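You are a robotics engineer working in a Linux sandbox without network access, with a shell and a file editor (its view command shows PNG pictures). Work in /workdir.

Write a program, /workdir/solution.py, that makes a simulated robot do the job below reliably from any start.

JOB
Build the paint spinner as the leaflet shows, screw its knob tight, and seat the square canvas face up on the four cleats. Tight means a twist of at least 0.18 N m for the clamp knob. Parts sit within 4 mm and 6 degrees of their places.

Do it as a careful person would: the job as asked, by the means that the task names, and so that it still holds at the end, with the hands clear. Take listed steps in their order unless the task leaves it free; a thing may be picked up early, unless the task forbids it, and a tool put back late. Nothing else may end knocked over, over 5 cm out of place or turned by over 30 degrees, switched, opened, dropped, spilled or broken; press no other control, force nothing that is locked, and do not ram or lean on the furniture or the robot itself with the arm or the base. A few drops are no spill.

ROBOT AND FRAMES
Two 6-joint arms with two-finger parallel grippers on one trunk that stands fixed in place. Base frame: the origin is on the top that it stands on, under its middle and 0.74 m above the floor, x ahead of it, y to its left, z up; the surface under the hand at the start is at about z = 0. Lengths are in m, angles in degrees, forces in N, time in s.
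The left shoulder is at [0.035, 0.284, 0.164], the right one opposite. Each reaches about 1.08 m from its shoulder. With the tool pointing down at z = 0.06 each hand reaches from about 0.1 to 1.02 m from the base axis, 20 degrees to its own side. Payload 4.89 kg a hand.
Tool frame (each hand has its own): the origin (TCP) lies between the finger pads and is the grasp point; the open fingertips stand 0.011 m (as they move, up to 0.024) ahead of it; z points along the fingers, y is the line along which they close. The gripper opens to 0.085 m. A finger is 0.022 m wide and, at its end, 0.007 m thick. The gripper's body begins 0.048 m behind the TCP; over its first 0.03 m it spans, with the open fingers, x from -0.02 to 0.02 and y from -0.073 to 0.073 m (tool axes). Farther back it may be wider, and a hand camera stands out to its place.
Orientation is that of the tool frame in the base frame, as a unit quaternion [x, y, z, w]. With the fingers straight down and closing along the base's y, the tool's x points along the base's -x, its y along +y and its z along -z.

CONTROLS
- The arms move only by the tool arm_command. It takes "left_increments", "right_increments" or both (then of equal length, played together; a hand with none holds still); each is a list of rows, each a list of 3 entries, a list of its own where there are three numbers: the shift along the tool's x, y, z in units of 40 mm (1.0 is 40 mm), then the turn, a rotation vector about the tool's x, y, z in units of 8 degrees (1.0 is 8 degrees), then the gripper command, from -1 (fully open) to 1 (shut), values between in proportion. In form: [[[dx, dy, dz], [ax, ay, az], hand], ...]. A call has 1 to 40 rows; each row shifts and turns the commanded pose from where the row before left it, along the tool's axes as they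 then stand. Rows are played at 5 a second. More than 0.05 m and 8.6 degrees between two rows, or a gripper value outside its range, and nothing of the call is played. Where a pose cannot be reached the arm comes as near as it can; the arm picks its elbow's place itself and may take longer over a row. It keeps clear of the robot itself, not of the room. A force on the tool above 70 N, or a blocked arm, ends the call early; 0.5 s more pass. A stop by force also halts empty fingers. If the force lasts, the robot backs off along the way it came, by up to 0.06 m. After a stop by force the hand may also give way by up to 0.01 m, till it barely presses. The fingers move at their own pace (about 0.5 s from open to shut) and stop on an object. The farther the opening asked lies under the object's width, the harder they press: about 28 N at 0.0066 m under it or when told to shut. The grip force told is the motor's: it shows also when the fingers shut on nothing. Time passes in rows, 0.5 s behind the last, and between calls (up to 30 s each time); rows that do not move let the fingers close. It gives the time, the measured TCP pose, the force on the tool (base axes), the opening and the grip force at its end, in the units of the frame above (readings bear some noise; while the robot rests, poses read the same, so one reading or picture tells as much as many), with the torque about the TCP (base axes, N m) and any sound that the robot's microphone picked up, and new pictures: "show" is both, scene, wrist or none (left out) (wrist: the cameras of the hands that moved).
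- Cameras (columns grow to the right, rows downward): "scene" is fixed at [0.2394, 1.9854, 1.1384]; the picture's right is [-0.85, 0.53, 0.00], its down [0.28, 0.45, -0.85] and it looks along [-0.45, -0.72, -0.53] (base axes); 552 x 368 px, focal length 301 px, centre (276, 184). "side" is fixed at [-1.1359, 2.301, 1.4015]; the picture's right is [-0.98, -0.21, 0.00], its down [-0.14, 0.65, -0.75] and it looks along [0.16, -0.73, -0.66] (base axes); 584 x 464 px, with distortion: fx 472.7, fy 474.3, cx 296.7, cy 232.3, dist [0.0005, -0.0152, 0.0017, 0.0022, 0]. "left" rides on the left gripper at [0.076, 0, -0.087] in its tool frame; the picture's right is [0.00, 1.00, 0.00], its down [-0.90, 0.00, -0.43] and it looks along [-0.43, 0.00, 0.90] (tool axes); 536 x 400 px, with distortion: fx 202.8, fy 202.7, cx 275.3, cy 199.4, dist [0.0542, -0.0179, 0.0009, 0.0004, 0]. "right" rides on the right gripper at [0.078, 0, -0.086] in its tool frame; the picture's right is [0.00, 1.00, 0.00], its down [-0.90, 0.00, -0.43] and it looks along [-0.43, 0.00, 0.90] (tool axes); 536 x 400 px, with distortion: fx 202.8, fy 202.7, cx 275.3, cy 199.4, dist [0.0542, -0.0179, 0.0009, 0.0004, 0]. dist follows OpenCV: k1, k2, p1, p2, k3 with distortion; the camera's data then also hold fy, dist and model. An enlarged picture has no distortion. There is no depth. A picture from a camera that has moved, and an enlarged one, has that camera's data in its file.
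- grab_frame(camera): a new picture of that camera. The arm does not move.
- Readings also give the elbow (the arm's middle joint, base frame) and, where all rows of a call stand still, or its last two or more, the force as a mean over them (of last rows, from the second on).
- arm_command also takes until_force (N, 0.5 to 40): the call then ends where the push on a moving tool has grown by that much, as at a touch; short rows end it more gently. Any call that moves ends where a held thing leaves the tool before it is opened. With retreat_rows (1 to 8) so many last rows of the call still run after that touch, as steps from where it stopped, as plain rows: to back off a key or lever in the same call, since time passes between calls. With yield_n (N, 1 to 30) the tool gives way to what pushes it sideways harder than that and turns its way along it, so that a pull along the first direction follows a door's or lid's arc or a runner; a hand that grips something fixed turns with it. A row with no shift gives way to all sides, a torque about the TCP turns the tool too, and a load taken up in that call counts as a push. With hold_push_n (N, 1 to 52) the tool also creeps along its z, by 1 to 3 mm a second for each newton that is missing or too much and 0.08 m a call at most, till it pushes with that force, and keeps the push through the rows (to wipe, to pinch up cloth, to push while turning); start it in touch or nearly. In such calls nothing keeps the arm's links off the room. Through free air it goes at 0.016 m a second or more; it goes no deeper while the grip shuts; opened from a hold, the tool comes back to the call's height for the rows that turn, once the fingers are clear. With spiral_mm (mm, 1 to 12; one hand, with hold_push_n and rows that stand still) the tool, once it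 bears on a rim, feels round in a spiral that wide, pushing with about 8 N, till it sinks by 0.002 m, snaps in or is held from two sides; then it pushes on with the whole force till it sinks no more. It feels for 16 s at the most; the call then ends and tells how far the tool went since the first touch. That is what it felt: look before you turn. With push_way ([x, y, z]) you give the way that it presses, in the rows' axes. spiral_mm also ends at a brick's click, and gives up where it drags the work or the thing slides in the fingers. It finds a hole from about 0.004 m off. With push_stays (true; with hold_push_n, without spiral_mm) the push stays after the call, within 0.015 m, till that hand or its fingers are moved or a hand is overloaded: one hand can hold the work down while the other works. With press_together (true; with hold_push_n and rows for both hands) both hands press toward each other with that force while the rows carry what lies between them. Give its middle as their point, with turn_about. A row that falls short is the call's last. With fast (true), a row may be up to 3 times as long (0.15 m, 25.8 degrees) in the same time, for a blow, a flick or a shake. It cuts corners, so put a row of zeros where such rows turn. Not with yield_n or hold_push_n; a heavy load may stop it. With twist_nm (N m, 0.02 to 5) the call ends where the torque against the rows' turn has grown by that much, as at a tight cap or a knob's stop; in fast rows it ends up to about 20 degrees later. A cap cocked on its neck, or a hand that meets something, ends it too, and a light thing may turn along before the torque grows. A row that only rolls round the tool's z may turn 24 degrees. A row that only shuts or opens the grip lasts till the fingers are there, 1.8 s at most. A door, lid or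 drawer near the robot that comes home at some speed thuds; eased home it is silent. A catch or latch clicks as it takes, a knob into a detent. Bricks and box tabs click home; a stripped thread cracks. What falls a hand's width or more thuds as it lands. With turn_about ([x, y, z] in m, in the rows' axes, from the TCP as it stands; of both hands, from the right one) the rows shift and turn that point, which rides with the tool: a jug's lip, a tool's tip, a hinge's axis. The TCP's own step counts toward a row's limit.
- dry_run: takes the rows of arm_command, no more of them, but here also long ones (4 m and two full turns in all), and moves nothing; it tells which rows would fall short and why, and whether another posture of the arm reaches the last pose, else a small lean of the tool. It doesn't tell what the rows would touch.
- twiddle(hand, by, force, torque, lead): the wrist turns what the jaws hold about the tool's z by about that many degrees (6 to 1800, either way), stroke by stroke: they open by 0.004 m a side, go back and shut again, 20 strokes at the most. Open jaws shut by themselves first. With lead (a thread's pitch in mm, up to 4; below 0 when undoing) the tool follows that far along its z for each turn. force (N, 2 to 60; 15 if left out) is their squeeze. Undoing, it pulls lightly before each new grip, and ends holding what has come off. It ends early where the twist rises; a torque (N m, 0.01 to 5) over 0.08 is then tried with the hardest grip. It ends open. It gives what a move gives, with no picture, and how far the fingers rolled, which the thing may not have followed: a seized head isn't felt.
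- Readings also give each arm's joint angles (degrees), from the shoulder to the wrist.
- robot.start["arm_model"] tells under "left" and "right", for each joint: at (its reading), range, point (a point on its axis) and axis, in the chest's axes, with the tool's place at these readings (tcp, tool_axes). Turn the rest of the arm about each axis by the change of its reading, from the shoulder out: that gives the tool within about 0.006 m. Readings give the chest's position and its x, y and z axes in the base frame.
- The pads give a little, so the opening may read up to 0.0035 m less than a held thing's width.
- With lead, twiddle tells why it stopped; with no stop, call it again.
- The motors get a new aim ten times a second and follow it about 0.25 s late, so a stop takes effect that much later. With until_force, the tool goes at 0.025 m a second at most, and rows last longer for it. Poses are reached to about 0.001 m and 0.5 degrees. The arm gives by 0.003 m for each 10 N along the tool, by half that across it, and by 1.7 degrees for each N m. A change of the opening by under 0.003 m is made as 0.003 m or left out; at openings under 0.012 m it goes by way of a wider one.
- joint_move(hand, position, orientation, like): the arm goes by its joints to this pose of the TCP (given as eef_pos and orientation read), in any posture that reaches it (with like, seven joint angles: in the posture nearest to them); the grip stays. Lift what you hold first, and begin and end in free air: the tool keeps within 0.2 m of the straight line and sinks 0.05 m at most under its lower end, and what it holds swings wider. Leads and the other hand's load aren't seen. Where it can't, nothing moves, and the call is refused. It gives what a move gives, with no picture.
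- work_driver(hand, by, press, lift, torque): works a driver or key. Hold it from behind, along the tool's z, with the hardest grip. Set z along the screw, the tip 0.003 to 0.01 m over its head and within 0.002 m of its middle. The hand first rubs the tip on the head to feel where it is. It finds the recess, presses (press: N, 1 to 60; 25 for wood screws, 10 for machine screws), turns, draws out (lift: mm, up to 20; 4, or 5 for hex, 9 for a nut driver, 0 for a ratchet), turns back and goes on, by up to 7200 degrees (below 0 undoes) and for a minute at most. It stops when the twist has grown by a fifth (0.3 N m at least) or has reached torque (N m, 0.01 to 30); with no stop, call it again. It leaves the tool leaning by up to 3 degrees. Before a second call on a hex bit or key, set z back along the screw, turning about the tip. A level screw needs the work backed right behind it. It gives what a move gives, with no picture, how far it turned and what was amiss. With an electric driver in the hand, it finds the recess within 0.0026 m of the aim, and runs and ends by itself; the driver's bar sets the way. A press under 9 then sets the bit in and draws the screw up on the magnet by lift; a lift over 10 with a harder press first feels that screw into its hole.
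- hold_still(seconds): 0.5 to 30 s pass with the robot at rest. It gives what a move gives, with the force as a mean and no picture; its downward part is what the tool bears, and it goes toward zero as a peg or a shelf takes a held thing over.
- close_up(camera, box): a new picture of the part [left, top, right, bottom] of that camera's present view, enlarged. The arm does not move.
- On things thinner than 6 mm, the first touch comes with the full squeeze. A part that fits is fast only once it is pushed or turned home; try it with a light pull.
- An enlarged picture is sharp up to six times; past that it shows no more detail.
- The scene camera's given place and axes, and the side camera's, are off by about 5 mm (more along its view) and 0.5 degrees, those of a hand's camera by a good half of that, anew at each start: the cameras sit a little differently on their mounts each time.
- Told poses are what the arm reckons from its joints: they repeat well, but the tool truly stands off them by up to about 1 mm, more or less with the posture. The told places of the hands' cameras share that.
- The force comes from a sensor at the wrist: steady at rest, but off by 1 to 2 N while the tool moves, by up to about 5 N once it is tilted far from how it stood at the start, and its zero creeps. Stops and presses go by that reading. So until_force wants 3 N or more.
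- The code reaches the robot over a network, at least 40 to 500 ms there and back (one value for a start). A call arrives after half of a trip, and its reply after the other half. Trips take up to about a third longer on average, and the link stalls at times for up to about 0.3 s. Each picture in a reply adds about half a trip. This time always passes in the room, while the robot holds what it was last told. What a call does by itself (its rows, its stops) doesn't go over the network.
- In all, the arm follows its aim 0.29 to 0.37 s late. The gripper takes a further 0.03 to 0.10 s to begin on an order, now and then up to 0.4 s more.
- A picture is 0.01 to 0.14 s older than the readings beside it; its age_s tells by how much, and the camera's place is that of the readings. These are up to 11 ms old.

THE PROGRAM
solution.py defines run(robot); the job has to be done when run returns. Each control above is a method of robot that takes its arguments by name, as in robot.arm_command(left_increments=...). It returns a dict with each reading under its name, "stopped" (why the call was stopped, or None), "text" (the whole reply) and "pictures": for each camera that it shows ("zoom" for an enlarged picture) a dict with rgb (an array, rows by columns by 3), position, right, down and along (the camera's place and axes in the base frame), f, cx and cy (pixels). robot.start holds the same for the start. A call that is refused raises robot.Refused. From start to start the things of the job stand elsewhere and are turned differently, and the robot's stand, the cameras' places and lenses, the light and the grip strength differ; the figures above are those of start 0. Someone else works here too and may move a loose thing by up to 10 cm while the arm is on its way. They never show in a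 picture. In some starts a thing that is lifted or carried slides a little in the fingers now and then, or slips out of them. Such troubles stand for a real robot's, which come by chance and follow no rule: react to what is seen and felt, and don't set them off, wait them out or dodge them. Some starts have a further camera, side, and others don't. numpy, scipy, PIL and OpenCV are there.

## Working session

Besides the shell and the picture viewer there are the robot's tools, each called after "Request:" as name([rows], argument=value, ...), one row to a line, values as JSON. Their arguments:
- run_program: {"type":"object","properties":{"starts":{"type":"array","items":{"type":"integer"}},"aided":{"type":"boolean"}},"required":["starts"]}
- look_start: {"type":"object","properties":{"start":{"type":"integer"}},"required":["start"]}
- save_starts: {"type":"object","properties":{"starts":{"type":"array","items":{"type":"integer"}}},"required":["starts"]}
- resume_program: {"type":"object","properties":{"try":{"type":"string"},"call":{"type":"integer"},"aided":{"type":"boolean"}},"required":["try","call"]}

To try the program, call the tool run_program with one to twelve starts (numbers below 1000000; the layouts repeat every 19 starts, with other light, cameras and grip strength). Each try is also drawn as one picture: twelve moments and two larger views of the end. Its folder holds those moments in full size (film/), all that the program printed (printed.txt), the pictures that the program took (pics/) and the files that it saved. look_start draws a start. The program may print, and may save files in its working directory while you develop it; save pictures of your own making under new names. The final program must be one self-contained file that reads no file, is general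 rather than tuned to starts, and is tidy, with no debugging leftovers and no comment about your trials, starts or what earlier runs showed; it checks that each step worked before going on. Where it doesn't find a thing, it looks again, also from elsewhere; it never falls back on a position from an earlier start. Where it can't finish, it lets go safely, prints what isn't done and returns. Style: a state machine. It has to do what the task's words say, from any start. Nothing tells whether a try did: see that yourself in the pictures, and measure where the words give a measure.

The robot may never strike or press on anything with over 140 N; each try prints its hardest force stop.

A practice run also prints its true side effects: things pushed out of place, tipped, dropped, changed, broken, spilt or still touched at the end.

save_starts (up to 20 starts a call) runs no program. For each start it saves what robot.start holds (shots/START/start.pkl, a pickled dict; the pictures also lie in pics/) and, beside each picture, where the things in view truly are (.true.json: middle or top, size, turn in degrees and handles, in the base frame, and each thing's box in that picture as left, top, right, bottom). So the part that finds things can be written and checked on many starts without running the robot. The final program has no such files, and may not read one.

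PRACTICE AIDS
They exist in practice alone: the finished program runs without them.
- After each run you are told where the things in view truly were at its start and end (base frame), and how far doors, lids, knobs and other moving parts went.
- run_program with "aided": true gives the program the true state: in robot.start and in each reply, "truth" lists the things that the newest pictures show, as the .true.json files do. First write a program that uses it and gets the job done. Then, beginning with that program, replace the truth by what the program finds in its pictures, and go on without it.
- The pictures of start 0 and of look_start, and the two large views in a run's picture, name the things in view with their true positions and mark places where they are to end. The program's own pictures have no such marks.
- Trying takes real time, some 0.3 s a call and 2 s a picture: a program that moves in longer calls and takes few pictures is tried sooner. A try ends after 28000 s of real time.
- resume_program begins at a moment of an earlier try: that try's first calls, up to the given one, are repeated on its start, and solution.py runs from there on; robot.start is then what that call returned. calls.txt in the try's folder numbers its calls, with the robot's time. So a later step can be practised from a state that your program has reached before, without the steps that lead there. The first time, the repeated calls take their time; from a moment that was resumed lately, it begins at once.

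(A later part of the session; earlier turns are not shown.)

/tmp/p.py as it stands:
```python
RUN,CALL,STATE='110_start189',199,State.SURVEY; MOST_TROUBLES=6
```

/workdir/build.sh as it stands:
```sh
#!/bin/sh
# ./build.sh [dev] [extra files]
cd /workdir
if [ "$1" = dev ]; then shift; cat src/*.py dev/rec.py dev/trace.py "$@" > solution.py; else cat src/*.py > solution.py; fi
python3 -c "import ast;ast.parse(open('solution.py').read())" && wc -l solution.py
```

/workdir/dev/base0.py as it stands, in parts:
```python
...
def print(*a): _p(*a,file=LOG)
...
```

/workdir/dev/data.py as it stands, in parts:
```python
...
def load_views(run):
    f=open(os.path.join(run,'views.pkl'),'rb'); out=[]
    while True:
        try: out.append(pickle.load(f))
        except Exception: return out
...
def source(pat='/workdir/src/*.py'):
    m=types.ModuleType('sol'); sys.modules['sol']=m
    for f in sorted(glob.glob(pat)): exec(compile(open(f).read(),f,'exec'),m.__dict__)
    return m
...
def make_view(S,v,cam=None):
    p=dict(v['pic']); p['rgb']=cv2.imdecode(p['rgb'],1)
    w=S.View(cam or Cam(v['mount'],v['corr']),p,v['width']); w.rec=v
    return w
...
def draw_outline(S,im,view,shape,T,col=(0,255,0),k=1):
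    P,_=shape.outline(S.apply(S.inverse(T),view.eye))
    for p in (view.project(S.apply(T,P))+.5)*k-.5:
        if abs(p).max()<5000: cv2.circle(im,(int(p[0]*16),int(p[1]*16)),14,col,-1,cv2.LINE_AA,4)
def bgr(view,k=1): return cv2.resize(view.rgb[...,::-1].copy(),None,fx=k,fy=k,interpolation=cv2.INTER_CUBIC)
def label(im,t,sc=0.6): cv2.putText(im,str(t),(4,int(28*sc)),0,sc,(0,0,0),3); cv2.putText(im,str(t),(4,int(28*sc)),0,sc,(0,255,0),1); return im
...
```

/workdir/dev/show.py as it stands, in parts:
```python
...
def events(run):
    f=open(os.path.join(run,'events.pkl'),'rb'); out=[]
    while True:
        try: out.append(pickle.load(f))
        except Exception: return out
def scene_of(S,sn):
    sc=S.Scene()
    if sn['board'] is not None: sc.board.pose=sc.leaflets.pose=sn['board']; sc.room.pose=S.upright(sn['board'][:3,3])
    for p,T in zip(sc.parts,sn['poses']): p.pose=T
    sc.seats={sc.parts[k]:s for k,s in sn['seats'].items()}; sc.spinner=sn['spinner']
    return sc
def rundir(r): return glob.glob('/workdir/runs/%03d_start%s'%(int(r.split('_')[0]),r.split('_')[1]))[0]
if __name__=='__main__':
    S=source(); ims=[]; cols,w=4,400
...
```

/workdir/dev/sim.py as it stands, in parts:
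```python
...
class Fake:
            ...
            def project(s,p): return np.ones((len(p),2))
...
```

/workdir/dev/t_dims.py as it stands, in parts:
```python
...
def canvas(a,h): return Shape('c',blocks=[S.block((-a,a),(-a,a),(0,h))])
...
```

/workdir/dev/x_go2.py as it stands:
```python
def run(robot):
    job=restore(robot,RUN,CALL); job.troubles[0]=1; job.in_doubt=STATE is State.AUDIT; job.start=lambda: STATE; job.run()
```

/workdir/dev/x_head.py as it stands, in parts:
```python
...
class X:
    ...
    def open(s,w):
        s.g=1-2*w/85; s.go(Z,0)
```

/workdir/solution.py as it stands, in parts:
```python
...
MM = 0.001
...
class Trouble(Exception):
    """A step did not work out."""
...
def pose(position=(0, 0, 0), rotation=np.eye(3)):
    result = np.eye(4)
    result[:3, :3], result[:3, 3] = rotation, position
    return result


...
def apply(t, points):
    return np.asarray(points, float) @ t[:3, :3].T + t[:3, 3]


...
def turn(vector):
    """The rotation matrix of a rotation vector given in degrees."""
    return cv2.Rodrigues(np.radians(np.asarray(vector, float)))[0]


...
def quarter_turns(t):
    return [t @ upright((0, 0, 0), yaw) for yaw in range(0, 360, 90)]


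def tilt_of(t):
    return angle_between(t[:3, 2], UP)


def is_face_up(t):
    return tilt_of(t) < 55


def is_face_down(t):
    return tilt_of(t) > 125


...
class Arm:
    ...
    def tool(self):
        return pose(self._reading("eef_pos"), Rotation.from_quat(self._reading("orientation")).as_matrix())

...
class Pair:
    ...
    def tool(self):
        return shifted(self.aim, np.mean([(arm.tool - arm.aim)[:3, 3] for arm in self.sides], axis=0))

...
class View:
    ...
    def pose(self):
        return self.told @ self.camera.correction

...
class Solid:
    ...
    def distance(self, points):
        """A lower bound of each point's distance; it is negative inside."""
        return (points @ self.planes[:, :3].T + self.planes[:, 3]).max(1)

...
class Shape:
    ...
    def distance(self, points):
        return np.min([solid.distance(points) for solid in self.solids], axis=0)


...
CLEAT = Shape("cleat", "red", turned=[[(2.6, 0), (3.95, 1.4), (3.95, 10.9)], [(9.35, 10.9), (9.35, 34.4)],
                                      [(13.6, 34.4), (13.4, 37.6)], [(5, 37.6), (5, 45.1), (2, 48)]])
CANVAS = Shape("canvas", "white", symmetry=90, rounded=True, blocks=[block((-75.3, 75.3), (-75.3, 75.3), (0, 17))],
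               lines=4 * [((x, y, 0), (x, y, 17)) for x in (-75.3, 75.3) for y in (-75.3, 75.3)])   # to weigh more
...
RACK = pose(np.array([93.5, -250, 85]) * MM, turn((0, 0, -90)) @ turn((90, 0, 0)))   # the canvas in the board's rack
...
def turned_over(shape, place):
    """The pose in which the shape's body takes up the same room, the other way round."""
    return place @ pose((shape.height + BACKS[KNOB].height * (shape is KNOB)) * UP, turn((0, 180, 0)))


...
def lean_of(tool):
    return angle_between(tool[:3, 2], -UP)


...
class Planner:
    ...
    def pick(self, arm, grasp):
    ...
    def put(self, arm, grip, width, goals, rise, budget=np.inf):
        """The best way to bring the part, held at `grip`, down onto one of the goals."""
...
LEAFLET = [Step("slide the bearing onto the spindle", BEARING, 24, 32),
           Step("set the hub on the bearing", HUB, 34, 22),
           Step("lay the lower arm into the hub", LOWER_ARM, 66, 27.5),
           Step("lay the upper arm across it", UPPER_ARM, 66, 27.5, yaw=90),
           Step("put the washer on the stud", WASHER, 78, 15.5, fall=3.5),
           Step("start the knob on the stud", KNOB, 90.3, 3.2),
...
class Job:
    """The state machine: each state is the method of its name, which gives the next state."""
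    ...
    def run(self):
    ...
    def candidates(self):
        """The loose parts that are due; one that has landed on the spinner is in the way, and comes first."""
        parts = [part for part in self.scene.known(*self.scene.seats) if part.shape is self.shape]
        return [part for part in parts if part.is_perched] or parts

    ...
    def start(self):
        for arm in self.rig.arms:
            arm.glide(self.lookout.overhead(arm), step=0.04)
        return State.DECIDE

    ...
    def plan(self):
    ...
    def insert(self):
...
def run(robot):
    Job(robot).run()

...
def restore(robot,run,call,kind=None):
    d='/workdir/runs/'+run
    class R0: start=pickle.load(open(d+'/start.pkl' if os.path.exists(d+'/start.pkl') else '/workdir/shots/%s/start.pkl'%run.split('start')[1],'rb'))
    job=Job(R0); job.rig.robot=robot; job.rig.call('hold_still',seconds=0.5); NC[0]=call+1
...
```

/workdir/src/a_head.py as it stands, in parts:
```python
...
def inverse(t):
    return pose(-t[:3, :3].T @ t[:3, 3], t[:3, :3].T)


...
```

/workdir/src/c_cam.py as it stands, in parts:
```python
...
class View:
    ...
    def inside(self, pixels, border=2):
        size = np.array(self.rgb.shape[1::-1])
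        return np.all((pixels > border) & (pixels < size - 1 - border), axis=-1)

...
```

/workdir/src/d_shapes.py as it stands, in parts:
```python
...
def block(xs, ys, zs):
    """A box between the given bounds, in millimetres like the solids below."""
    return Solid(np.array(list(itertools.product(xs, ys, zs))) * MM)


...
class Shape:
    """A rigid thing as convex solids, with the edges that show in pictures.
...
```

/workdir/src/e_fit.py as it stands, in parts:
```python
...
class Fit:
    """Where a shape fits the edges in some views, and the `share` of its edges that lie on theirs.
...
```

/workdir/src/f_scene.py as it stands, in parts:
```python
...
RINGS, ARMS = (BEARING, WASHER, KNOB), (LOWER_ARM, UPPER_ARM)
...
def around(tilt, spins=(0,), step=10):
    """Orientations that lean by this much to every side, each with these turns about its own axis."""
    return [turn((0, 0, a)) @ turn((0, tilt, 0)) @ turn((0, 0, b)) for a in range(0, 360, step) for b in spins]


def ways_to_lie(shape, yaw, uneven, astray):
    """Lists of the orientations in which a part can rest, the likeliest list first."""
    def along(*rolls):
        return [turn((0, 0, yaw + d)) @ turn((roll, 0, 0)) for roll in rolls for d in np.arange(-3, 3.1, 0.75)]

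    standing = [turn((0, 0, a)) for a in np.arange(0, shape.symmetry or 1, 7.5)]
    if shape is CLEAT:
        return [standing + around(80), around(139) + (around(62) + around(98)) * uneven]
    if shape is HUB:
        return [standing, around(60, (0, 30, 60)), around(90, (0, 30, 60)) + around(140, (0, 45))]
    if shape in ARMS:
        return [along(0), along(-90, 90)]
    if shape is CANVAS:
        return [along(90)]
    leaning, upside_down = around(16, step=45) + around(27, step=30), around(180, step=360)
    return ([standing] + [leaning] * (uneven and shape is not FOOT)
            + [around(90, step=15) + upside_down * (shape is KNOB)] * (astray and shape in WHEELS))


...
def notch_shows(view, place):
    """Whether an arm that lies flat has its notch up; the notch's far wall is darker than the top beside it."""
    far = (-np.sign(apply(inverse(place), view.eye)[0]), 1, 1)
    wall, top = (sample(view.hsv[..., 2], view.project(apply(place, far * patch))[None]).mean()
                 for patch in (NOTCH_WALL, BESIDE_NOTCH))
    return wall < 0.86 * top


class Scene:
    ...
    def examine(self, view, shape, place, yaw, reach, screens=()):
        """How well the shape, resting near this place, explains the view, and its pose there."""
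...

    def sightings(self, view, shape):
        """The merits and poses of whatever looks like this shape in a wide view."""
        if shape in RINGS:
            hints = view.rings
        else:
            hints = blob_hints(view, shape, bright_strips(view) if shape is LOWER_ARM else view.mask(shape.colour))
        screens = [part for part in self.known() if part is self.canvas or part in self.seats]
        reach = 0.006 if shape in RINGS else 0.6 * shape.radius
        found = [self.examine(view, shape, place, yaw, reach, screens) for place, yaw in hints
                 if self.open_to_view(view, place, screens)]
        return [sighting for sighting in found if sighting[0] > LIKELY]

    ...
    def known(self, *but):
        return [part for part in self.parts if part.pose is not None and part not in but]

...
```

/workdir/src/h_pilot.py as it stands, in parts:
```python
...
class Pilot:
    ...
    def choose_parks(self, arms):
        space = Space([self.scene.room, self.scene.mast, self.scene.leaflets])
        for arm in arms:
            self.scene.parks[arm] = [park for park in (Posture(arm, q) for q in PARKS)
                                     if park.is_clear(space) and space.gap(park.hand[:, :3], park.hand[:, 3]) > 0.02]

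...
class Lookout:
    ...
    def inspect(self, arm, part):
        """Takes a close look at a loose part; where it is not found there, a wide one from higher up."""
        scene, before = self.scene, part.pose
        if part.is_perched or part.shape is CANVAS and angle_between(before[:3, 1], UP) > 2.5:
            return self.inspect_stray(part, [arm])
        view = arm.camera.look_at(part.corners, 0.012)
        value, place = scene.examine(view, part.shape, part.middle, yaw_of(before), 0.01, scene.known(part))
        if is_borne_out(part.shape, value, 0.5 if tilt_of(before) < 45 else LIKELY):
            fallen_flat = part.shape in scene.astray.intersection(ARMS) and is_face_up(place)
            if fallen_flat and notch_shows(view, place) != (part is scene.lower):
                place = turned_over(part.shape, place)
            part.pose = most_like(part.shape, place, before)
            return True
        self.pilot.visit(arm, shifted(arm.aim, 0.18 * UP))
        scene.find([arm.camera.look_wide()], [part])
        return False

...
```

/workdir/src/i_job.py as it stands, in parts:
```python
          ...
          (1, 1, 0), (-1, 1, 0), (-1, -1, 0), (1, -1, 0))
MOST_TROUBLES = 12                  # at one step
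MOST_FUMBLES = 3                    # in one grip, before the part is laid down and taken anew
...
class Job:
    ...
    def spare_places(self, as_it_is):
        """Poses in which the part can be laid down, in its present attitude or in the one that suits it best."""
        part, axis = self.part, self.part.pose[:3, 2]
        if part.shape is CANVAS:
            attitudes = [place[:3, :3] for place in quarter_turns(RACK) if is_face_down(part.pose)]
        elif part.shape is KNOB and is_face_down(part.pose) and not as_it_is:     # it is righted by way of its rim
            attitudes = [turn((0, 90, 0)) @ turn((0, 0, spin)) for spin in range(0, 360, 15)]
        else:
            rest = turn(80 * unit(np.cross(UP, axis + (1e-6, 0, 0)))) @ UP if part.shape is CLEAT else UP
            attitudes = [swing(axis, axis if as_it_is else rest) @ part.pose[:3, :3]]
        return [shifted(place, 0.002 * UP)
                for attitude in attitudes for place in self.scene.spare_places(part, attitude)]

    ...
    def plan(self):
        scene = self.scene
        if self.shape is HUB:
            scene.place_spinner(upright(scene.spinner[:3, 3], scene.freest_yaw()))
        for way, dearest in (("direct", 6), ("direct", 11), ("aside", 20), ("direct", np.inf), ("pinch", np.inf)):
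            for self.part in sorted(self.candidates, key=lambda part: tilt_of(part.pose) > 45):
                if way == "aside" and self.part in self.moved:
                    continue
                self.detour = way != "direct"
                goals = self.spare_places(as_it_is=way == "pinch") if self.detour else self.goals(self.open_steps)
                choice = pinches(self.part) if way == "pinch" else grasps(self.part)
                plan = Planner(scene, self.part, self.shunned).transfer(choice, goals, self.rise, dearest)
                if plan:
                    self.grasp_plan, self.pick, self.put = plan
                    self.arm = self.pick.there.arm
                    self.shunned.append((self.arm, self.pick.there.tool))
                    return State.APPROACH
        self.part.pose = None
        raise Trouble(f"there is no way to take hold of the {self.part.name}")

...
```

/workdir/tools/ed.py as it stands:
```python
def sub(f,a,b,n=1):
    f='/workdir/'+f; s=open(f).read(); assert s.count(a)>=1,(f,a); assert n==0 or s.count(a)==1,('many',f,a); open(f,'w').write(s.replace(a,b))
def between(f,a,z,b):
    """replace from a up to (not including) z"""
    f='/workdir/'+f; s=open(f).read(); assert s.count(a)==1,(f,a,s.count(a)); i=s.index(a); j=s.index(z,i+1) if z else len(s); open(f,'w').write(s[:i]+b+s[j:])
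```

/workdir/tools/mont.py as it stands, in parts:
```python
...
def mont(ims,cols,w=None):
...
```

```bash
cd /workdir && awk '/SURVEY cleat/{f=1} f' runs/111_start189/log.txt | grep -v feel | cut -c1-200 | head -50
```

```text
SURVEY cleat #432 t937 cpu26
     [('cleat', ([516, -61, 33], 0)), ('canvas', ([440, -284, 85], 90))]
PLAN cleat #452 t966 cpu27
    plan left  cost 0.3+0.1 lean 0/0 w 27 [ 35.  32.  92. 125.  90.   8.] [ 56.  17. 104. 121.  90. -11.]
APPROACH cleat #452 t966 cpu28
    inspect v68 sh 0.59 False cleat [517.8 -55.5  33. ] t0 y-11 
TROUBLE approach the cleat is not where it was
RECOVER cleat #457 t975 cpu28
PLAN cleat #457 t975 cpu28
    plan right  cost 0.2+0.1 lean 0/0 w 27 [ 25.  24. 107. 130.  90.  45.] [ 34. -14. 135. 122.  90. -89.]
APPROACH cleat #457 t975 cpu29
    inspect v70 sh 0.57 False cleat [518.8 -55.9  33. ] t0 y-7 
TROUBLE approach the cleat is not where it was
RECOVER cleat #463 t988 cpu29
PLAN cleat #463 t988 cpu29
    plan left  cost 0.1+0.1 lean 0/0 w 27 [ 34.  32.  93. 125.  90.  34.] [ 56.  17. 104. 121.  90. -15.]
APPROACH cleat #463 t988 cpu30
    inspect v72 sh 0.70 False cleat [516.5 -57.8  33. ] t0 y12 
TROUBLE approach the cleat is not where it was
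RECOVER cleat #469 t1002 cpu30
PLAN cleat #469 t1002 cpu30
    plan right  cost 0.0+0.1 lean 0/0 w 27 [ 25.  23. 107. 130.  90.  16.] [ 34. -14. 135. 122.  90. -80.]
APPROACH cleat #469 t1002 cpu30
    inspect v74 sh 0.71 False cleat [517.6 -59.7  33. ] t0 y12 
TROUBLE approach the cleat is not where it was
RECOVER cleat #475 t1016 cpu31
PLAN cleat #475 t1016 cpu31
    plan left  cost 0.6+0.1 lean 0/0 w 27 [ 35.  32.  92. 125.  90.  61.] [ 56.  17. 104. 121.  90.  -7.]
APPROACH cleat #475 t1016 cpu31
    inspect v76 sh 0.75 False cleat [516.6 -61.1  33. ] t0 y11 
TROUBLE approach the cleat is not where it was
RECOVER cleat #481 t1030 cpu32
PLAN cleat #481 t1030 cpu32
    plan right  cost 0.9+0.6 lean 10/9 w 27 [  28.   22.  112.  141.   97. -134.] [ 42. -10. 132. 120. 100. -76.]
APPROACH cleat #481 t1030 cpu33
    inspect v78 sh 0.65 False cleat [525.6 -58.9  24. ] t0 y-6 
TROUBLE approach the cleat is not where it was
RECOVER cleat #488 t1049 cpu34
PLAN cleat #488 t1049 cpu34
    plan left  cost 2.5+0.5 lean 9/10 w 27 [  37.   32.   97.  136.   97. -134.] [ 57.  21.  94. 106.  91.  -7.]
APPROACH cleat #488 t1049 cpu36
    inspect v80 sh 0.63 False cleat [525.9 -58.7  31.6] t0 y-3 
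TROUBLE approach the cleat is not where it was
RECOVER cleat #495 t1076 cpu37
GIVE_UP cleat #495 t1076 cpu37
```

```bash
cd /workdir && export OMP_NUM_THREADS=1 OPENBLAS_NUM_THREADS=1 && python3 dev/show.py 111_189:68,69,70,71,76,78,79,80 4x400
```

```text
(no output)
```

View /tmp/m.png

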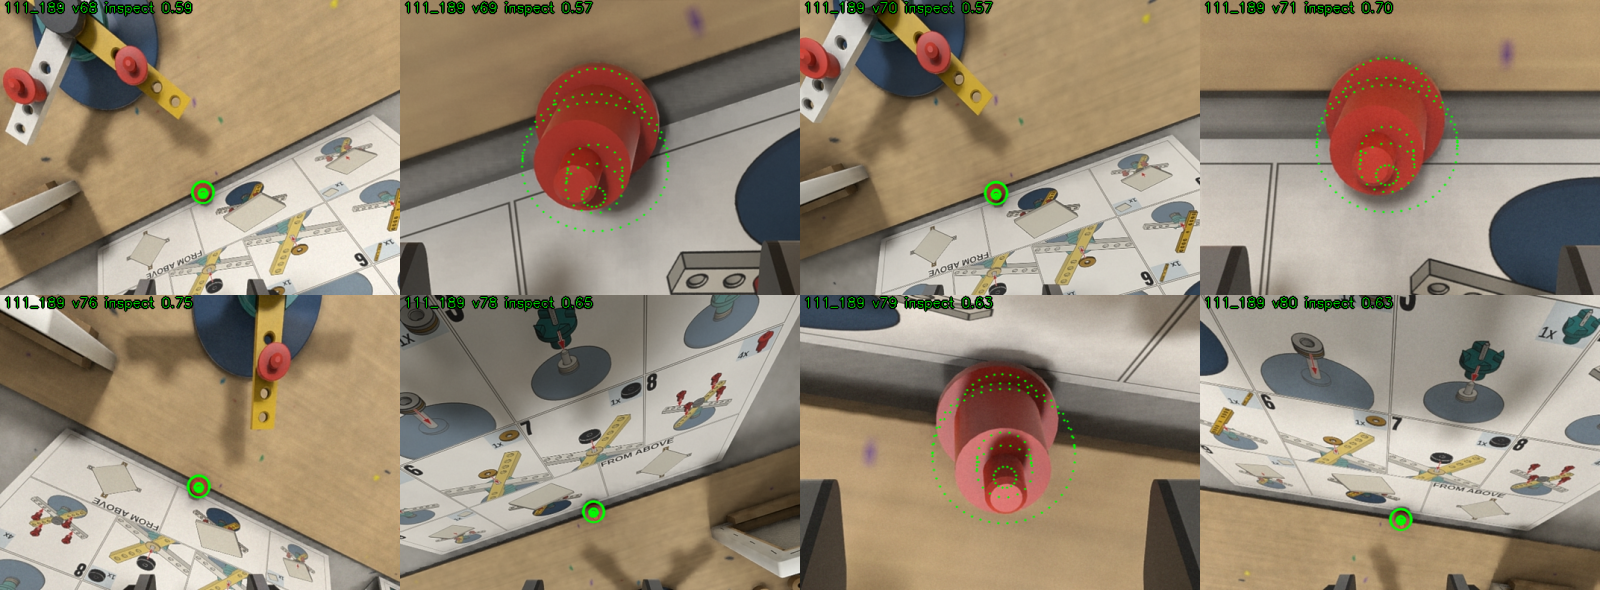

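```bash
cd /workdir && export OMP_NUM_THREADS=1 OPENBLAS_NUM_THREADS=1 && PYTHONPATH=tools python3 - <<'EOF'
from ed import *
sub('src/f_scene.py',"""        return [standing + around(80), around(139) + (around(62) + around(98)) * uneven]
""","""        wedged = [rotation for tilt in (20, 40, 120, 156, 172) for rotation in around(tilt, step=20)]
        return [standing + around(80), around(139) + (around(62) + around(98)) * uneven] + [wedged] * (uneven and astray)
""")
EOF
./build.sh; awk 'length>120' solution.py
cat > dev/t_head.py <<'EOF'
import sys; sys.path.insert(0,'/workdir/dev')
from show import *
S=source(); d=rundir('111_189'); R=load_views(d); ims=[]
for e in events(d):
    if e['kind']=='inspect' and e['v0']>=66:
        sc=scene_of(S,e['before']); sc.astray={S.CLEAT}; p=sc.parts[e['part']]; v=make_view(S,R[e['v0']])
        val,T=sc.examine(v,S.CLEAT,p.middle,0,.01,sc.known(p)); print(e['v0'],round(val,2),(S.apply(T,S.CLEAT.middle)*1e3).round(1),round(S.tilt_of(T)),T[:3,2].round(2))
        im=bgr(v); draw_outline(S,im,v,S.CLEAT,T); ims.append(im)
cv2.imwrite('/tmp/m.png',mont(ims,4,360))
EOF
python3 dev/t_head.py
```

```text
2779 solution.py
        return [standing + around(80), around(139) + (around(62) + around(98)) * uneven] + [wedged] * (uneven and astray)
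67 0.59 [518.8 -58.2  32. ] 172 [ 0.13  0.06 -0.99]
69 0.63 [519.9 -57.5  31.7] 172 [ 0.12  0.06 -0.99]
71 0.64 [520.2 -59.   29.9] 171 [ 0.14  0.07 -0.99]
73 0.58 [519.8 -59.5  31.8] 172 [ 0.13  0.06 -0.99]
75 0.59 [520.1 -60.3  31.9] 171 [ 0.14  0.07 -0.99]
77 0.59 [525.4 -60.2  32.5] 172 [ 0.12  0.07 -0.99]
79 0.75 [522.2 -58.8  26. ] 173 [ 0.11  0.06 -0.99]
```

```bash
cd /workdir && export OMP_NUM_THREADS=1 OPENBLAS_NUM_THREADS=1 && cat > dev/t_head.py <<'EOF'
import sys; sys.path.insert(0,'/workdir/dev')
from show import *
S=source(); d=rundir('111_189'); R=load_views(d); ims=[]
for e in events(d):
    if e['kind']=='inspect' and e['v0']>=66:
        sc=scene_of(S,e['before']); sc.astray={S.CLEAT}; p=sc.parts[e['part']]; v=make_view(S,R[e['v0']])
        val,T=sc.examine(v,S.CLEAT,p.middle,0,.01,sc.known(p)); print(e['v0'],round(val,2),(S.apply(T,S.CLEAT.middle)*1e3).round(1),round(S.tilt_of(T)),T[:3,2].round(2),end=' | ')
        f=S.Fit([v],S.CLEAT,T,(.005,.005,.008,4,4,4),sc.known(p),reach=3e-3); T=f.pose
        print(round(f.share,2),(S.apply(T,S.CLEAT.middle)*1e3).round(1),round(S.tilt_of(T)))
        im=bgr(v); draw_outline(S,im,v,S.CLEAT,T); ims.append(im)
cv2.imwrite('/tmp/m.png',mont(ims,4,360))
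EOF
python3 dev/t_head.py
```

```text
67 0.59 [518.8 -58.2  32. ] 172 [ 0.13  0.06 -0.99] | 0.8 [521.3 -59.2  26.6] 172
69 0.63 [519.9 -57.5  31.7] 172 [ 0.12  0.06 -0.99] | 0.87 [522.4 -58.6  26.9] 172
71 0.64 [520.2 -59.   29.9] 171 [ 0.14  0.07 -0.99] | 0.8 [521.9 -59.   26.2] 172
73 0.58 [519.8 -59.5  31.8] 172 [ 0.13  0.06 -0.99] | 0.82 [522.6 -59.2  26.5] 171
75 0.59 [520.1 -60.3  31.9] 171 [ 0.14  0.07 -0.99] | 0.77 [522.1 -59.4  27. ] 171
77 0.59 [525.4 -60.2  32.5] 172 [ 0.12  0.07 -0.99] | 0.87 [523.7 -59.5  27.4] 172
79 0.75 [522.2 -58.8  26. ] 173 [ 0.11  0.06 -0.99] | 0.88 [522.3 -58.8  26.4] 173
```

```bash
cd /workdir && export OMP_NUM_THREADS=1 OPENBLAS_NUM_THREADS=1 && PYTHONPATH=tools python3 - <<'EOF'
from ed import *
sub('src/f_scene.py',"""        wedged = [rotation for tilt in (20, 40, 120, 156, 172) for rotation in around(tilt, step=20)]
        return [standing + around(80), around(139) + (around(62) + around(98)) * uneven] + [wedged] * (uneven and astray)
""","""        wedged = [rotation for tilt in (20, 40, 120, 156, 172) for rotation in around(tilt, step=20)]
        return ([standing + around(80), around(139) + (around(62) + around(98)) * uneven]
                + [wedged] * (uneven and astray))
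""")
sub('src/f_scene.py','''    def sightings(self, view, shape):''','''    def as_fallen(self, view, part, value, place):
        """The pose of a part that has fallen, put right where a close view shows it wedged or upside down."""
        if part.shape is CLEAT:
            fit = Fit([view], CLEAT, place, (0.005, 0.005, 0.008, 4, 4, 4), self.known(part), reach=3 * MM)
            return fit.pose if fit.share > value + 0.1 else place
        if part.shape in ARMS and is_face_up(place) and notch_shows(view, place) != (part is self.lower):
            return turned_over(part.shape, place)
        return place

    def sightings(self, view, shape):''')
sub('src/h_pilot.py','''            fallen_flat = part.shape in scene.astray.intersection(ARMS) and is_face_up(place)
            if fallen_flat and notch_shows(view, place) != (part is scene.lower):
                place = turned_over(part.shape, place)
''','''            place = scene.as_fallen(view, part, value, place) if part.shape in scene.astray else place
''')
EOF
./build.sh; awk 'length>120' solution.py
cat > dev/t_gap2.py <<'EOF'
import sys,time; sys.path.insert(0,'/workdir/dev')
from show import *
S=source()
def setup(run,call,kind):
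    e=[e for e in events(rundir(run)) if e['kind']==kind and e['call']==call][0]
    class R0: start=pickle.load(open(rundir(run.replace('111','110'))+'/start.pkl','rb'))
    job=S.Job(R0); sc=scene_of(S,e['before']); job.scene=sc; job.pilot.scene=sc; job.pilot.choose_parks(job.rig.arms)
    job.done={S.LEAFLET[k] for k in e['done']}; return job
def lying(m,az,tilt):
    Q=S.turn((0,0,az))@S.turn((0,tilt,0)); return S.pose(np.array(m)-Q@S.CLEAT.middle,Q)
def trial(job):
    t=time.process_time()
    try: job.plan(); return '%s %s cost %.1f+%.1f lean %d/%d w %d leeway %d cpu %.0f'%(job.arm.name,'detour' if job.detour else '',job.pick.cost,job.put.cost,S.lean_of(job.pick.there.tool),S.lean_of(job.put.there.tool),job.grasp_plan.width*1e3,job.grasp_plan.leeway*1e3,time.process_time()-t)
    except S.Trouble as x: return str(x)
if __name__=='__main__':
    job=setup('111_189',452,'PLAN'); job.candidates[0].pose=lying((.522,-.059,.0265),25,172); print(trial(job))
    print([(e['kind'],e['call']) for e in events(rundir('110_188')) if e['kind'] in('PLAN','SURVEY') and e['call']>280])
EOF
python3 dev/t_gap2.py; awk '/slipped/{f=1} f' runs/110_start188/log.txt | grep -v "feel" | tail -42 | cut -c1-170 | head -30
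```

```text
2787 solution.py
left detour cost 7.2+0.6 lean 11/12 w 28 leeway 21 cpu 3
[('PLAN', 298), ('SURVEY', 298), ('PLAN', 319), ('SURVEY', 319), ('PLAN', 339), ('SURVEY', 339), ('PLAN', 383), ('SURVEY', 383), ('PLAN', 427), ('SURVEY', 427), ('PLAN', 471), ('SURVEY', 471), ('PLAN', 515), ('SURVEY', 515), ('PLAN', 559), ('SURVEY', 559), ('PLAN', 603), ('SURVEY', 603), ('PLAN', 647), ('SURVEY', 647), ('PLAN', 691), ('SURVEY', 691), ('PLAN', 735), ('SURVEY', 735), ('PLAN', 779)]
```

```bash
cd /workdir && export OMP_NUM_THREADS=1 OPENBLAS_NUM_THREADS=1 && grep -v feel runs/110_start188/log.txt | awk '/SURVEY cleat/{f=1} f' | head -16 | cut -c1-170; cat > /tmp/t.py <<'EOF'
import sys; sys.path.insert(0,'/workdir/dev')
from t_gap2 import *
job=setup('110_188',339,'PLAN'); p=job.candidates[0]; sc=job.scene
print((p.middle*1e3).round(1),S.tilt_of(p.pose),p.pose[:3,2].round(2),'board',sc.board.pose[:3,3].round(4),'rel',(S.apply(S.inverse(sc.board.pose),p.middle)*1e3).round(1),'canvas',(S.apply(S.inverse(sc.board.pose),sc.canvas.middle)*1e3).round(1))
R=load_views(rundir('110_188')); ims=[]
for e in events(rundir('110_188')):
    if e['kind']=='sweep' and 319<=e.get('call',0)<340:
        for i in range(e['v0'],e['v1']):
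            v=make_view(S,R[i]); px=v.project(p.middle)
            if v.inside(px):
                im=bgr(v); draw_outline(S,im,v,S.CLEAT,p.pose); x,y=px.astype(int); im=cv2.copyMakeBorder(im,150,150,150,150,0)[y:y+300,x:x+300]; ims.append(im)
print(len(ims)); cv2.imwrite('/tmp/m.png',mont(ims,4,360))
EOF
python3 /tmp/t.py
```

```text
SURVEY cleat #298 t759 cpu47
     [('cleat', ([475, -273, 20], 80)), ('canvas', ([441, -285, 86], 90))]
PLAN cleat #319 t802 cpu48
TROUBLE plan there is no way to take hold of the cleat
RECOVER cleat #319 t802 cpu52
SURVEY cleat #319 t802 cpu52
     [('cleat', ([475, -273, 20], 79)), ('canvas', ([441, -285, 85], 90))]
PLAN cleat #339 t835 cpu53
TROUBLE plan there is no way to take hold of the cleat
RECOVER cleat #339 t835 cpu57
SURVEY cleat #339 t835 cpu57
     [('cleat', ([474, -272, 20], 81)), ('canvas', ([441, -285, 85], 90))]
PLAN cleat #383 t914 cpu59
TROUBLE plan there is no way to take hold of the cleat
RECOVER cleat #383 t914 cpu63
SURVEY cleat #383 t914 cpu63
[ 474.7 -272.9   20.1] 79.96937581358797 [ 0.2  -0.96  0.17] board [ 0.3557 -0.0344  0.    ] rel [ 118.5 -238.7   20.1] canvas [  85.2 -250.5   85.5]
0Traceback (most recent call last):
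  File "/tmp/t.py", line 12, in <module>
    print(len(ims)); cv2.imwrite('/tmp/m.png',mont(ims,4,360))
                                              ~~~~^^^^^^^^^^^
  File "/workdir/tools/mont.py", line 4, in mont
    H=max(i.shape[0] for i in ims);W=max(i.shape[1] for i in ims)
ValueError: max() iterable argument is empty
```

View /tmp/m.png

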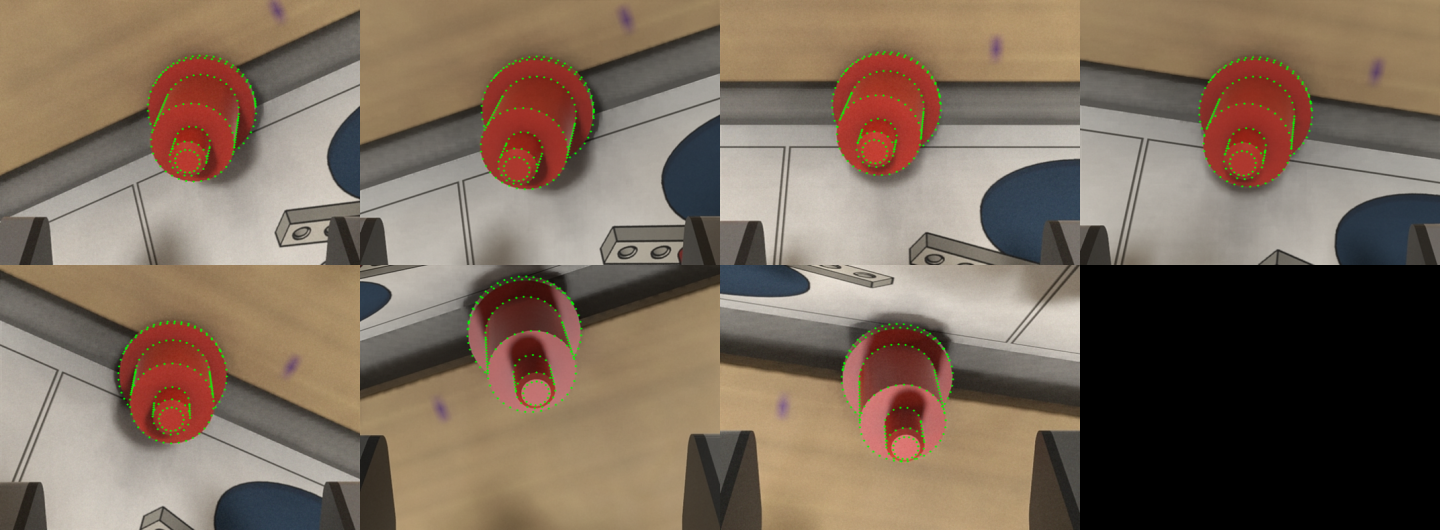

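```bash
cd /workdir && export OMP_NUM_THREADS=1 OPENBLAS_NUM_THREADS=1 && PYTHONPATH=tools python3 - <<'EOF'
from ed import *
between('src/i_job.py','''        for way, dearest in (("direct", 6)''','''                if way == "aside" and''','''        due = sorted(self.candidates, key=lambda part: tilt_of(part.pose) > 45)
        in_the_way = [part for part in scene.known(*due, *scene.seats)
                      if part is scene.canvas and not is_face_up(part.pose) and part.distance([due[0].middle]) < 0.08]
        for way, dearest, parts in (("direct", 6, due), ("direct", 11, due), ("aside", 20, due), ("direct", np.inf, due),
                                    ("pinch", np.inf, due), ("aside", np.inf, in_the_way)):
            for self.part in parts:
''')
sub('src/i_job.py','''        self.part.pose = None
        raise Trouble(f"there is no way to take hold of the {self.part.name}")''','''        due[-1].pose = None
        raise Trouble(f"there is no way to take hold of the {due[-1].name}")''')
sub('src/i_job.py','''            attitudes = [place[:3, :3] for place in quarter_turns(RACK) if is_face_down(part.pose)]
''','''            must_stand_elsewhere = is_face_down(part.pose) or self.detour and self.shape is not CANVAS
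            attitudes = [place[:3, :3] for place in quarter_turns(RACK) if must_stand_elsewhere]
''')
EOF
./build.sh; awk 'length>120' solution.py; cat > /tmp/t.py <<'EOF'
import sys; sys.path.insert(0,'/workdir/dev')
from t_gap2 import *
job=setup('110_188',319,'PLAN'); print(trial(job),job.part.name,(job.put.there.tool[:3,3]*1e3).round())
sc=job.scene; sc.canvas.pose=job.put.there.tool@job.grasp_plan.tool.__class__(S.inverse(job.grasp_plan.tool)) if 0 else job.put.there.tool@S.inverse(job.grasp_plan.tool)
print(trial(job),job.part.name)
EOF
python3 /tmp/t.py; sed -n '/    def plan(self)/,/def approach/p' src/i_job.py
```

```text
2792 solution.py
        for way, dearest, parts in (("direct", 6, due), ("direct", 11, due), ("aside", 20, due), ("direct", np.inf, due),
right detour cost 0.2+0.0 lean 0/0 w 17 leeway 3 cpu 4 canvas [246. -75. 167.]
right detour cost 8.3+1.7 lean 30/30 w 10 leeway 3 cpu 1 cleat
    def plan(self):
        scene = self.scene
        if self.shape is HUB:
            scene.place_spinner(upright(scene.spinner[:3, 3], scene.freest_yaw()))
        due = sorted(self.candidates, key=lambda part: tilt_of(part.pose) > 45)
        in_the_way = [part for part in scene.known(*due, *scene.seats)
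                      if part is scene.canvas and not is_face_up(part.pose) and part.distance([due[0].middle]) < 0.08]
        for way, dearest, parts in (("direct", 6, due), ("direct", 11, due), ("aside", 20, due), ("direct", np.inf, due),
                                    ("pinch", np.inf, due), ("aside", np.inf, in_the_way)):
            for self.part in parts:
                if way == "aside" and self.part in self.moved:
                    continue
                self.detour = way != "direct"
                goals = self.spare_places(as_it_is=way == "pinch") if self.detour else self.goals(self.open_steps)
                choice = pinches(self.part) if way == "pinch" else grasps(self.part)
                plan = Planner(scene, self.part, self.shunned).transfer(choice, goals, self.rise, dearest)
                if plan:
                    self.grasp_plan, self.pick, self.put = plan
                    self.arm = self.pick.there.arm
                    self.shunned.append((self.arm, self.pick.there.tool))
                    return State.APPROACH
        due[-1].pose = None
        raise Trouble(f"there is no way to take hold of the {due[-1].name}")

    def approach(self):
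```

```bash
cd /workdir && export OMP_NUM_THREADS=1 OPENBLAS_NUM_THREADS=1 && PYTHONPATH=tools python3 - <<'EOF'
from ed import *
sub('src/i_job.py','''        for way, dearest, parts in (("direct", 6, due), ("direct", 11, due), ("aside", 20, due), ("direct", np.inf, due),
                                    ("pinch", np.inf, due), ("aside", np.inf, in_the_way)):
            for self.part in parts:
''','''        for way, dearest in WAYS_TO_FETCH:
            for self.part in in_the_way if way == "clear" else due:
''')
sub('src/i_job.py','''MOST_TROUBLES = 12 ''','''WAYS_TO_FETCH = (("direct", 6), ("direct", 11), ("aside", 20), ("direct", np.inf),      # each with what it may cost
                 ("pinch", np.inf), ("clear", np.inf))
MOST_TROUBLES = 12 ''')
EOF
./build.sh; awk 'length>120' solution.py; echo "RUN,CALL,STATE='110_start188',298,State.SURVEY; MOST_TROUBLES=8" > /tmp/p.py; ./build.sh dev dev/resume.py /tmp/p.py dev/x_go2.py
```

```text
2793 solution.py
2907 solution.py
```

Request:
resume_program(try="110_start188", call=298)

```text
start 188: the program ran to its end; ended at 999 s after 94 calls; force stops 0; side effects: none; picture: runs/112_start188/film.png
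truly, at the start (base frame, m): spinner foot middle [0.438, -0.061, 0.037], turned -91.0 degrees; spinner hub middle [0.15, 0.237, 0.027], turned -125.0 degrees; lower arm middle [0.345, 0.23, 0.015], turned -90.0 degrees; upper arm middle [0.448, 0.257, 0.015], turned -99.0 degrees; canvas cleat middle [0.378, 0.075, 0.033], turned -31.0 degrees; canvas cleat middle [0.368, -0.477, 0.012], turned -162.0 degrees; canvas cleat middle [0.492, -0.357, 0.033], turned -172.0 degrees; canvas cleat middle [0.497, -0.267, 0.033], turned 95.0 degrees; square canvas middle [0.44, -0.285, 0.085], turned -90.0 degrees; clamp knob middle [0.298, -0.032, 0.017], turned -155.0 degrees; spinner leaflet middle [0.637, -0.071, 0.133], turned -91.0 degrees; mailer leaflet middle [0.624, 0.485, 0.133], turned -90.0 degrees; spinner board middle [0.355, -0.035, 0.017], turned -90.0 degrees
truly, at the end (base frame, m): spinner foot middle [0.438, -0.061, 0.037], turned -91.0 degrees; spinner hub middle [0.438, -0.061, 0.073], turned -131.0 degrees; lower arm middle [0.438, -0.062, 0.081], turned -40.0 degrees; upper arm middle [0.438, -0.062, 0.081], turned 49.0 degrees; canvas cleat middle [0.385, -0.017, 0.1], turned -17.0 degrees; canvas cleat middle [0.392, -0.115, 0.1], turned -68.0 degrees; canvas cleat middle [0.474, -0.273, 0.021], turned -169.0 degrees; canvas cleat middle [0.491, -0.107, 0.1], turned 0.0 degrees; square canvas middle [0.245, -0.075, 0.085], turned 29.0 degrees; clamp knob middle [0.438, -0.061, 0.099], turned 38.0 degrees
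GRASP: the fingers met something on their way to the cleat
GRASP: the fingers met something on their way to the cleat
GRASP: the fingers met something on their way to the cleat
GRASP: the fingers met something on their way to the cleat
GRASP: the fingers met something on their way to the cleat
GRASP: the fingers met something on their way to the cleat
GRASP: the fingers met something on their way to the cleat
GRASP: the fingers met something on their way to the cleat
Not done: put in a cleat; seat the canvas
```

```bash
cd /workdir && export OMP_NUM_THREADS=1 OPENBLAS_NUM_THREADS=1 && grep -v feel runs/112_start188/log.txt | cut -c1-170 | sed -n 1,48p; python3 - <<'EOF'
import sys; sys.path.insert(0,'/workdir/dev')
from show import *
S=source(); d=rundir('112_188'); R=load_views(d); ims=[]
for e in events(d):
    if e['kind']=='inspect' and e['part']!=11:
        sc=scene_of(S,e['after']); p=sc.parts[e['part']]; v=make_view(S,R[e['v0']]); im=bgr(v); draw_outline(S,im,v,S.CLEAT,p.pose)
        rack=S.Shape('r',blocks=[S.block((x,x+8),(-300,-200),(9,34)) for x in(67.5,94.5)]); draw_outline(S,im,v,rack,sc.board.pose,(255,0,0)); ims.append(label(im,'v%d'%e['v0']))
cv2.imwrite('/tmp/m.png',mont(ims,4,400))
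EOF
```

```text
  #1 hold_st right {'seconds': 0.5} [0.3833, -0.1062, 0.1977] F [-3.5, -2.3, -0.8] w 0.0364  
SURVEY cleat #299 t761 cpu1
     [('cleat', ([474, -273, 20], 80)), ('canvas', ([441, -284, 85], 90))]
PLAN cleat #320 t799 cpu2
    plan right detour cost 0.2+0.0 lean 0/0 w 17 [ -0.  -9. 126. 117.  90.  90.] [ 42. -11. 127. 116.  90.  12.]
APPROACH cleat #320 t799 cpu6
    inspect v8 sh 0.96 True canvas [ 440.6 -285.    84.4] t90 y-90 
GRASP cleat #323 t810 cpu6
  #327 arm_com right {'until_force': 5} [0.4405, -0.2842, 0.1649] F [0.1, -0.1, 0.3] w 0.0352  
  #329 arm_com right {'until_force': 12} [0.4402, -0.2836, 0.2152] F [0.3, 0.4, -1.0] w 0.0172  
SET_ASIDE cleat #329 t823 cpu6
  #332 arm_com right {'until_force': 9, 'yield_n': 1.5} [0.246, -0.0743, 0.185] F [-0.4, 0.0, -0.9] w 0.0168  
  #333 arm_com right {'until_force': 4} [0.2458, -0.0746, 0.1657] F [-0.7, -0.2, 0.5] w 0.0168 TOUCH 
RECOVER cleat #335 t841 cpu8
PLAN cleat #335 t841 cpu8
    plan right detour cost 8.3+1.7 lean 30/30 w 10 [-19.  11. 130. 125.  64.  56.] [57. 37. 83. 91. 92. -4.]
APPROACH cleat #335 t841 cpu9
    inspect v9 sh 0.69 True cleat [ 475.1 -273.3   20.7] t79 y-79 
GRASP cleat #338 t850 cpu9
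  #342 arm_com right {'until_force': 5} [0.483, -0.3087, 0.046] F [3.8, 1.8, -0.7] w 0.0188 TOUCH 
TROUBLE grasp the fingers met something on their way to the cleat
RECOVER cleat #343 t860 cpu9
PLAN cleat #343 t860 cpu9
    plan right detour cost 8.3+4.1 lean 28/30 w 10 [ -18.   11.  130.  126.   65. -123.] [  52.   36.   86.   93.   85. -171.]
APPROACH cleat #343 t860 cpu11
    inspect v10 sh 0.85 True cleat [ 474.8 -272.7   20.5] t81 y-80 
GRASP cleat #346 t871 cpu11
  #349 arm_com right {'until_force': 5} [0.4822, -0.3086, 0.0484] F [4.0, 1.3, -0.7] w 0.0188 TOUCH 
TROUBLE grasp the fingers met something on their way to the cleat
RECOVER cleat #350 t879 cpu11
PLAN cleat #350 t879 cpu11
    plan right detour cost 11.3+1.7 lean 30/30 w 10 [-19.  12. 129. 124.  64.  56.] [57. 38. 83. 91. 92. -4.]
APPROACH cleat #350 t879 cpu13
    inspect v11 sh 0.69 True cleat [ 475.1 -273.1   21. ] t79 y-79 
GRASP cleat #353 t890 cpu13
  #355 arm_com right {'until_force': 5} [0.4831, -0.3085, 0.0464] F [3.9, 1.2, -0.5] w 0.0188 TOUCH 
TROUBLE grasp the fingers met something on their way to the cleat
RECOVER cleat #356 t897 cpu13
PLAN cleat #356 t897 cpu13
    plan right detour cost 11.3+4.1 lean 28/30 w 10 [ -18.   11.  130.  126.   65. -123.] [  52.   36.   86.   93.   85. -171.]
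APPROACH cleat #356 t897 cpu15
    inspect v12 sh 0.85 True cleat [ 474.7 -272.8   20.3] t81 y-80 
GRASP cleat #359 t908 cpu15
  #361 arm_com right {'until_force': 5} [0.4831, -0.3095, 0.0449] F [4.4, 1.9, -0.5] w 0.0188 TOUCH 
TROUBLE grasp the fingers met something on their way to the cleat
RECOVER cleat #362 t915 cpu16
PLAN cleat #362 t915 cpu16
    plan right detour cost 14.3+1.7 lean 30/30 w 10 [-19.  12. 129. 124.  64.  56.] [57. 38. 83. 91. 93. -4.]
```

View /tmp/m.png

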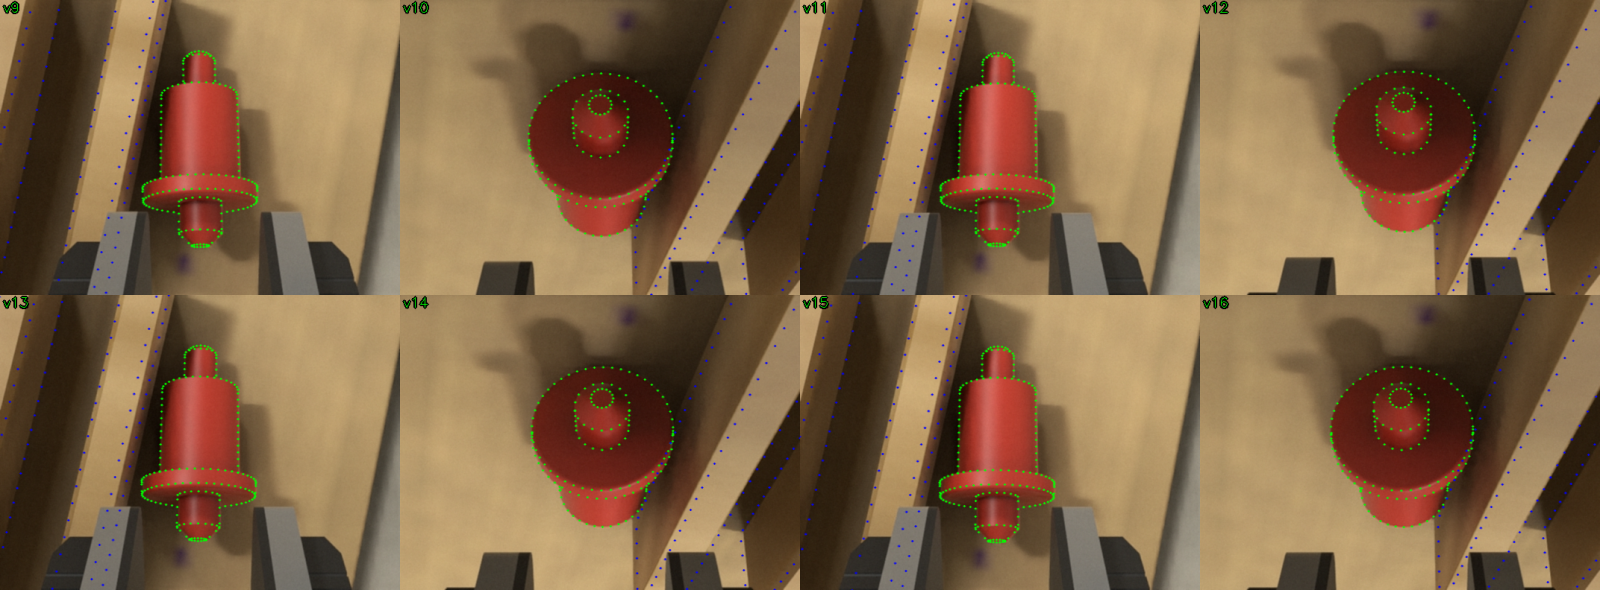

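```bash
cd /workdir && export OMP_NUM_THREADS=1 OPENBLAS_NUM_THREADS=1 && cat > dev/t_rack.py <<'EOF'
import sys; sys.path.insert(0,'/workdir/dev')
from show import *
S=source(); d=rundir('112_188'); R=load_views(d); E=[e for e in events(d) if e['kind']=='inspect']; sc=scene_of(S,E[1]['after']); B=sc.board.pose
V=[make_view(S,R[i]) for i in (9,10,12)]
print([(S.apply(S.inverse(B),v.eye)*1e3).round(1) for v in V])
ims=[]
for v in V[:2]:
    im=cv2.resize(bgr(v),None,fx=1.6,fy=1.6)
    for x,z,c in((102.5,34,(255,0,0)),(102.5,9,(0,255,0)),(94.5,34,(255,0,255)),(75.5,34,(0,255,255)),(67.5,34,(255,255,0))):
        for p in v.project(S.apply(B,np.array([(x,y,z) for y in range(-300,-199,4)])*1e-3)): cv2.circle(im,tuple(((p+.5)*1.6).astype(int)),2,c,-1)
    ims.append(im)
cv2.imwrite('/tmp/m.png',np.hstack(ims))
EOF
python3 dev/t_rack.py
```

```text
[array([ 123.8, -255.2,  201.1]), array([ 147. , -381. ,  129.1]), array([ 147.7, -380.8,  129.4])]
```

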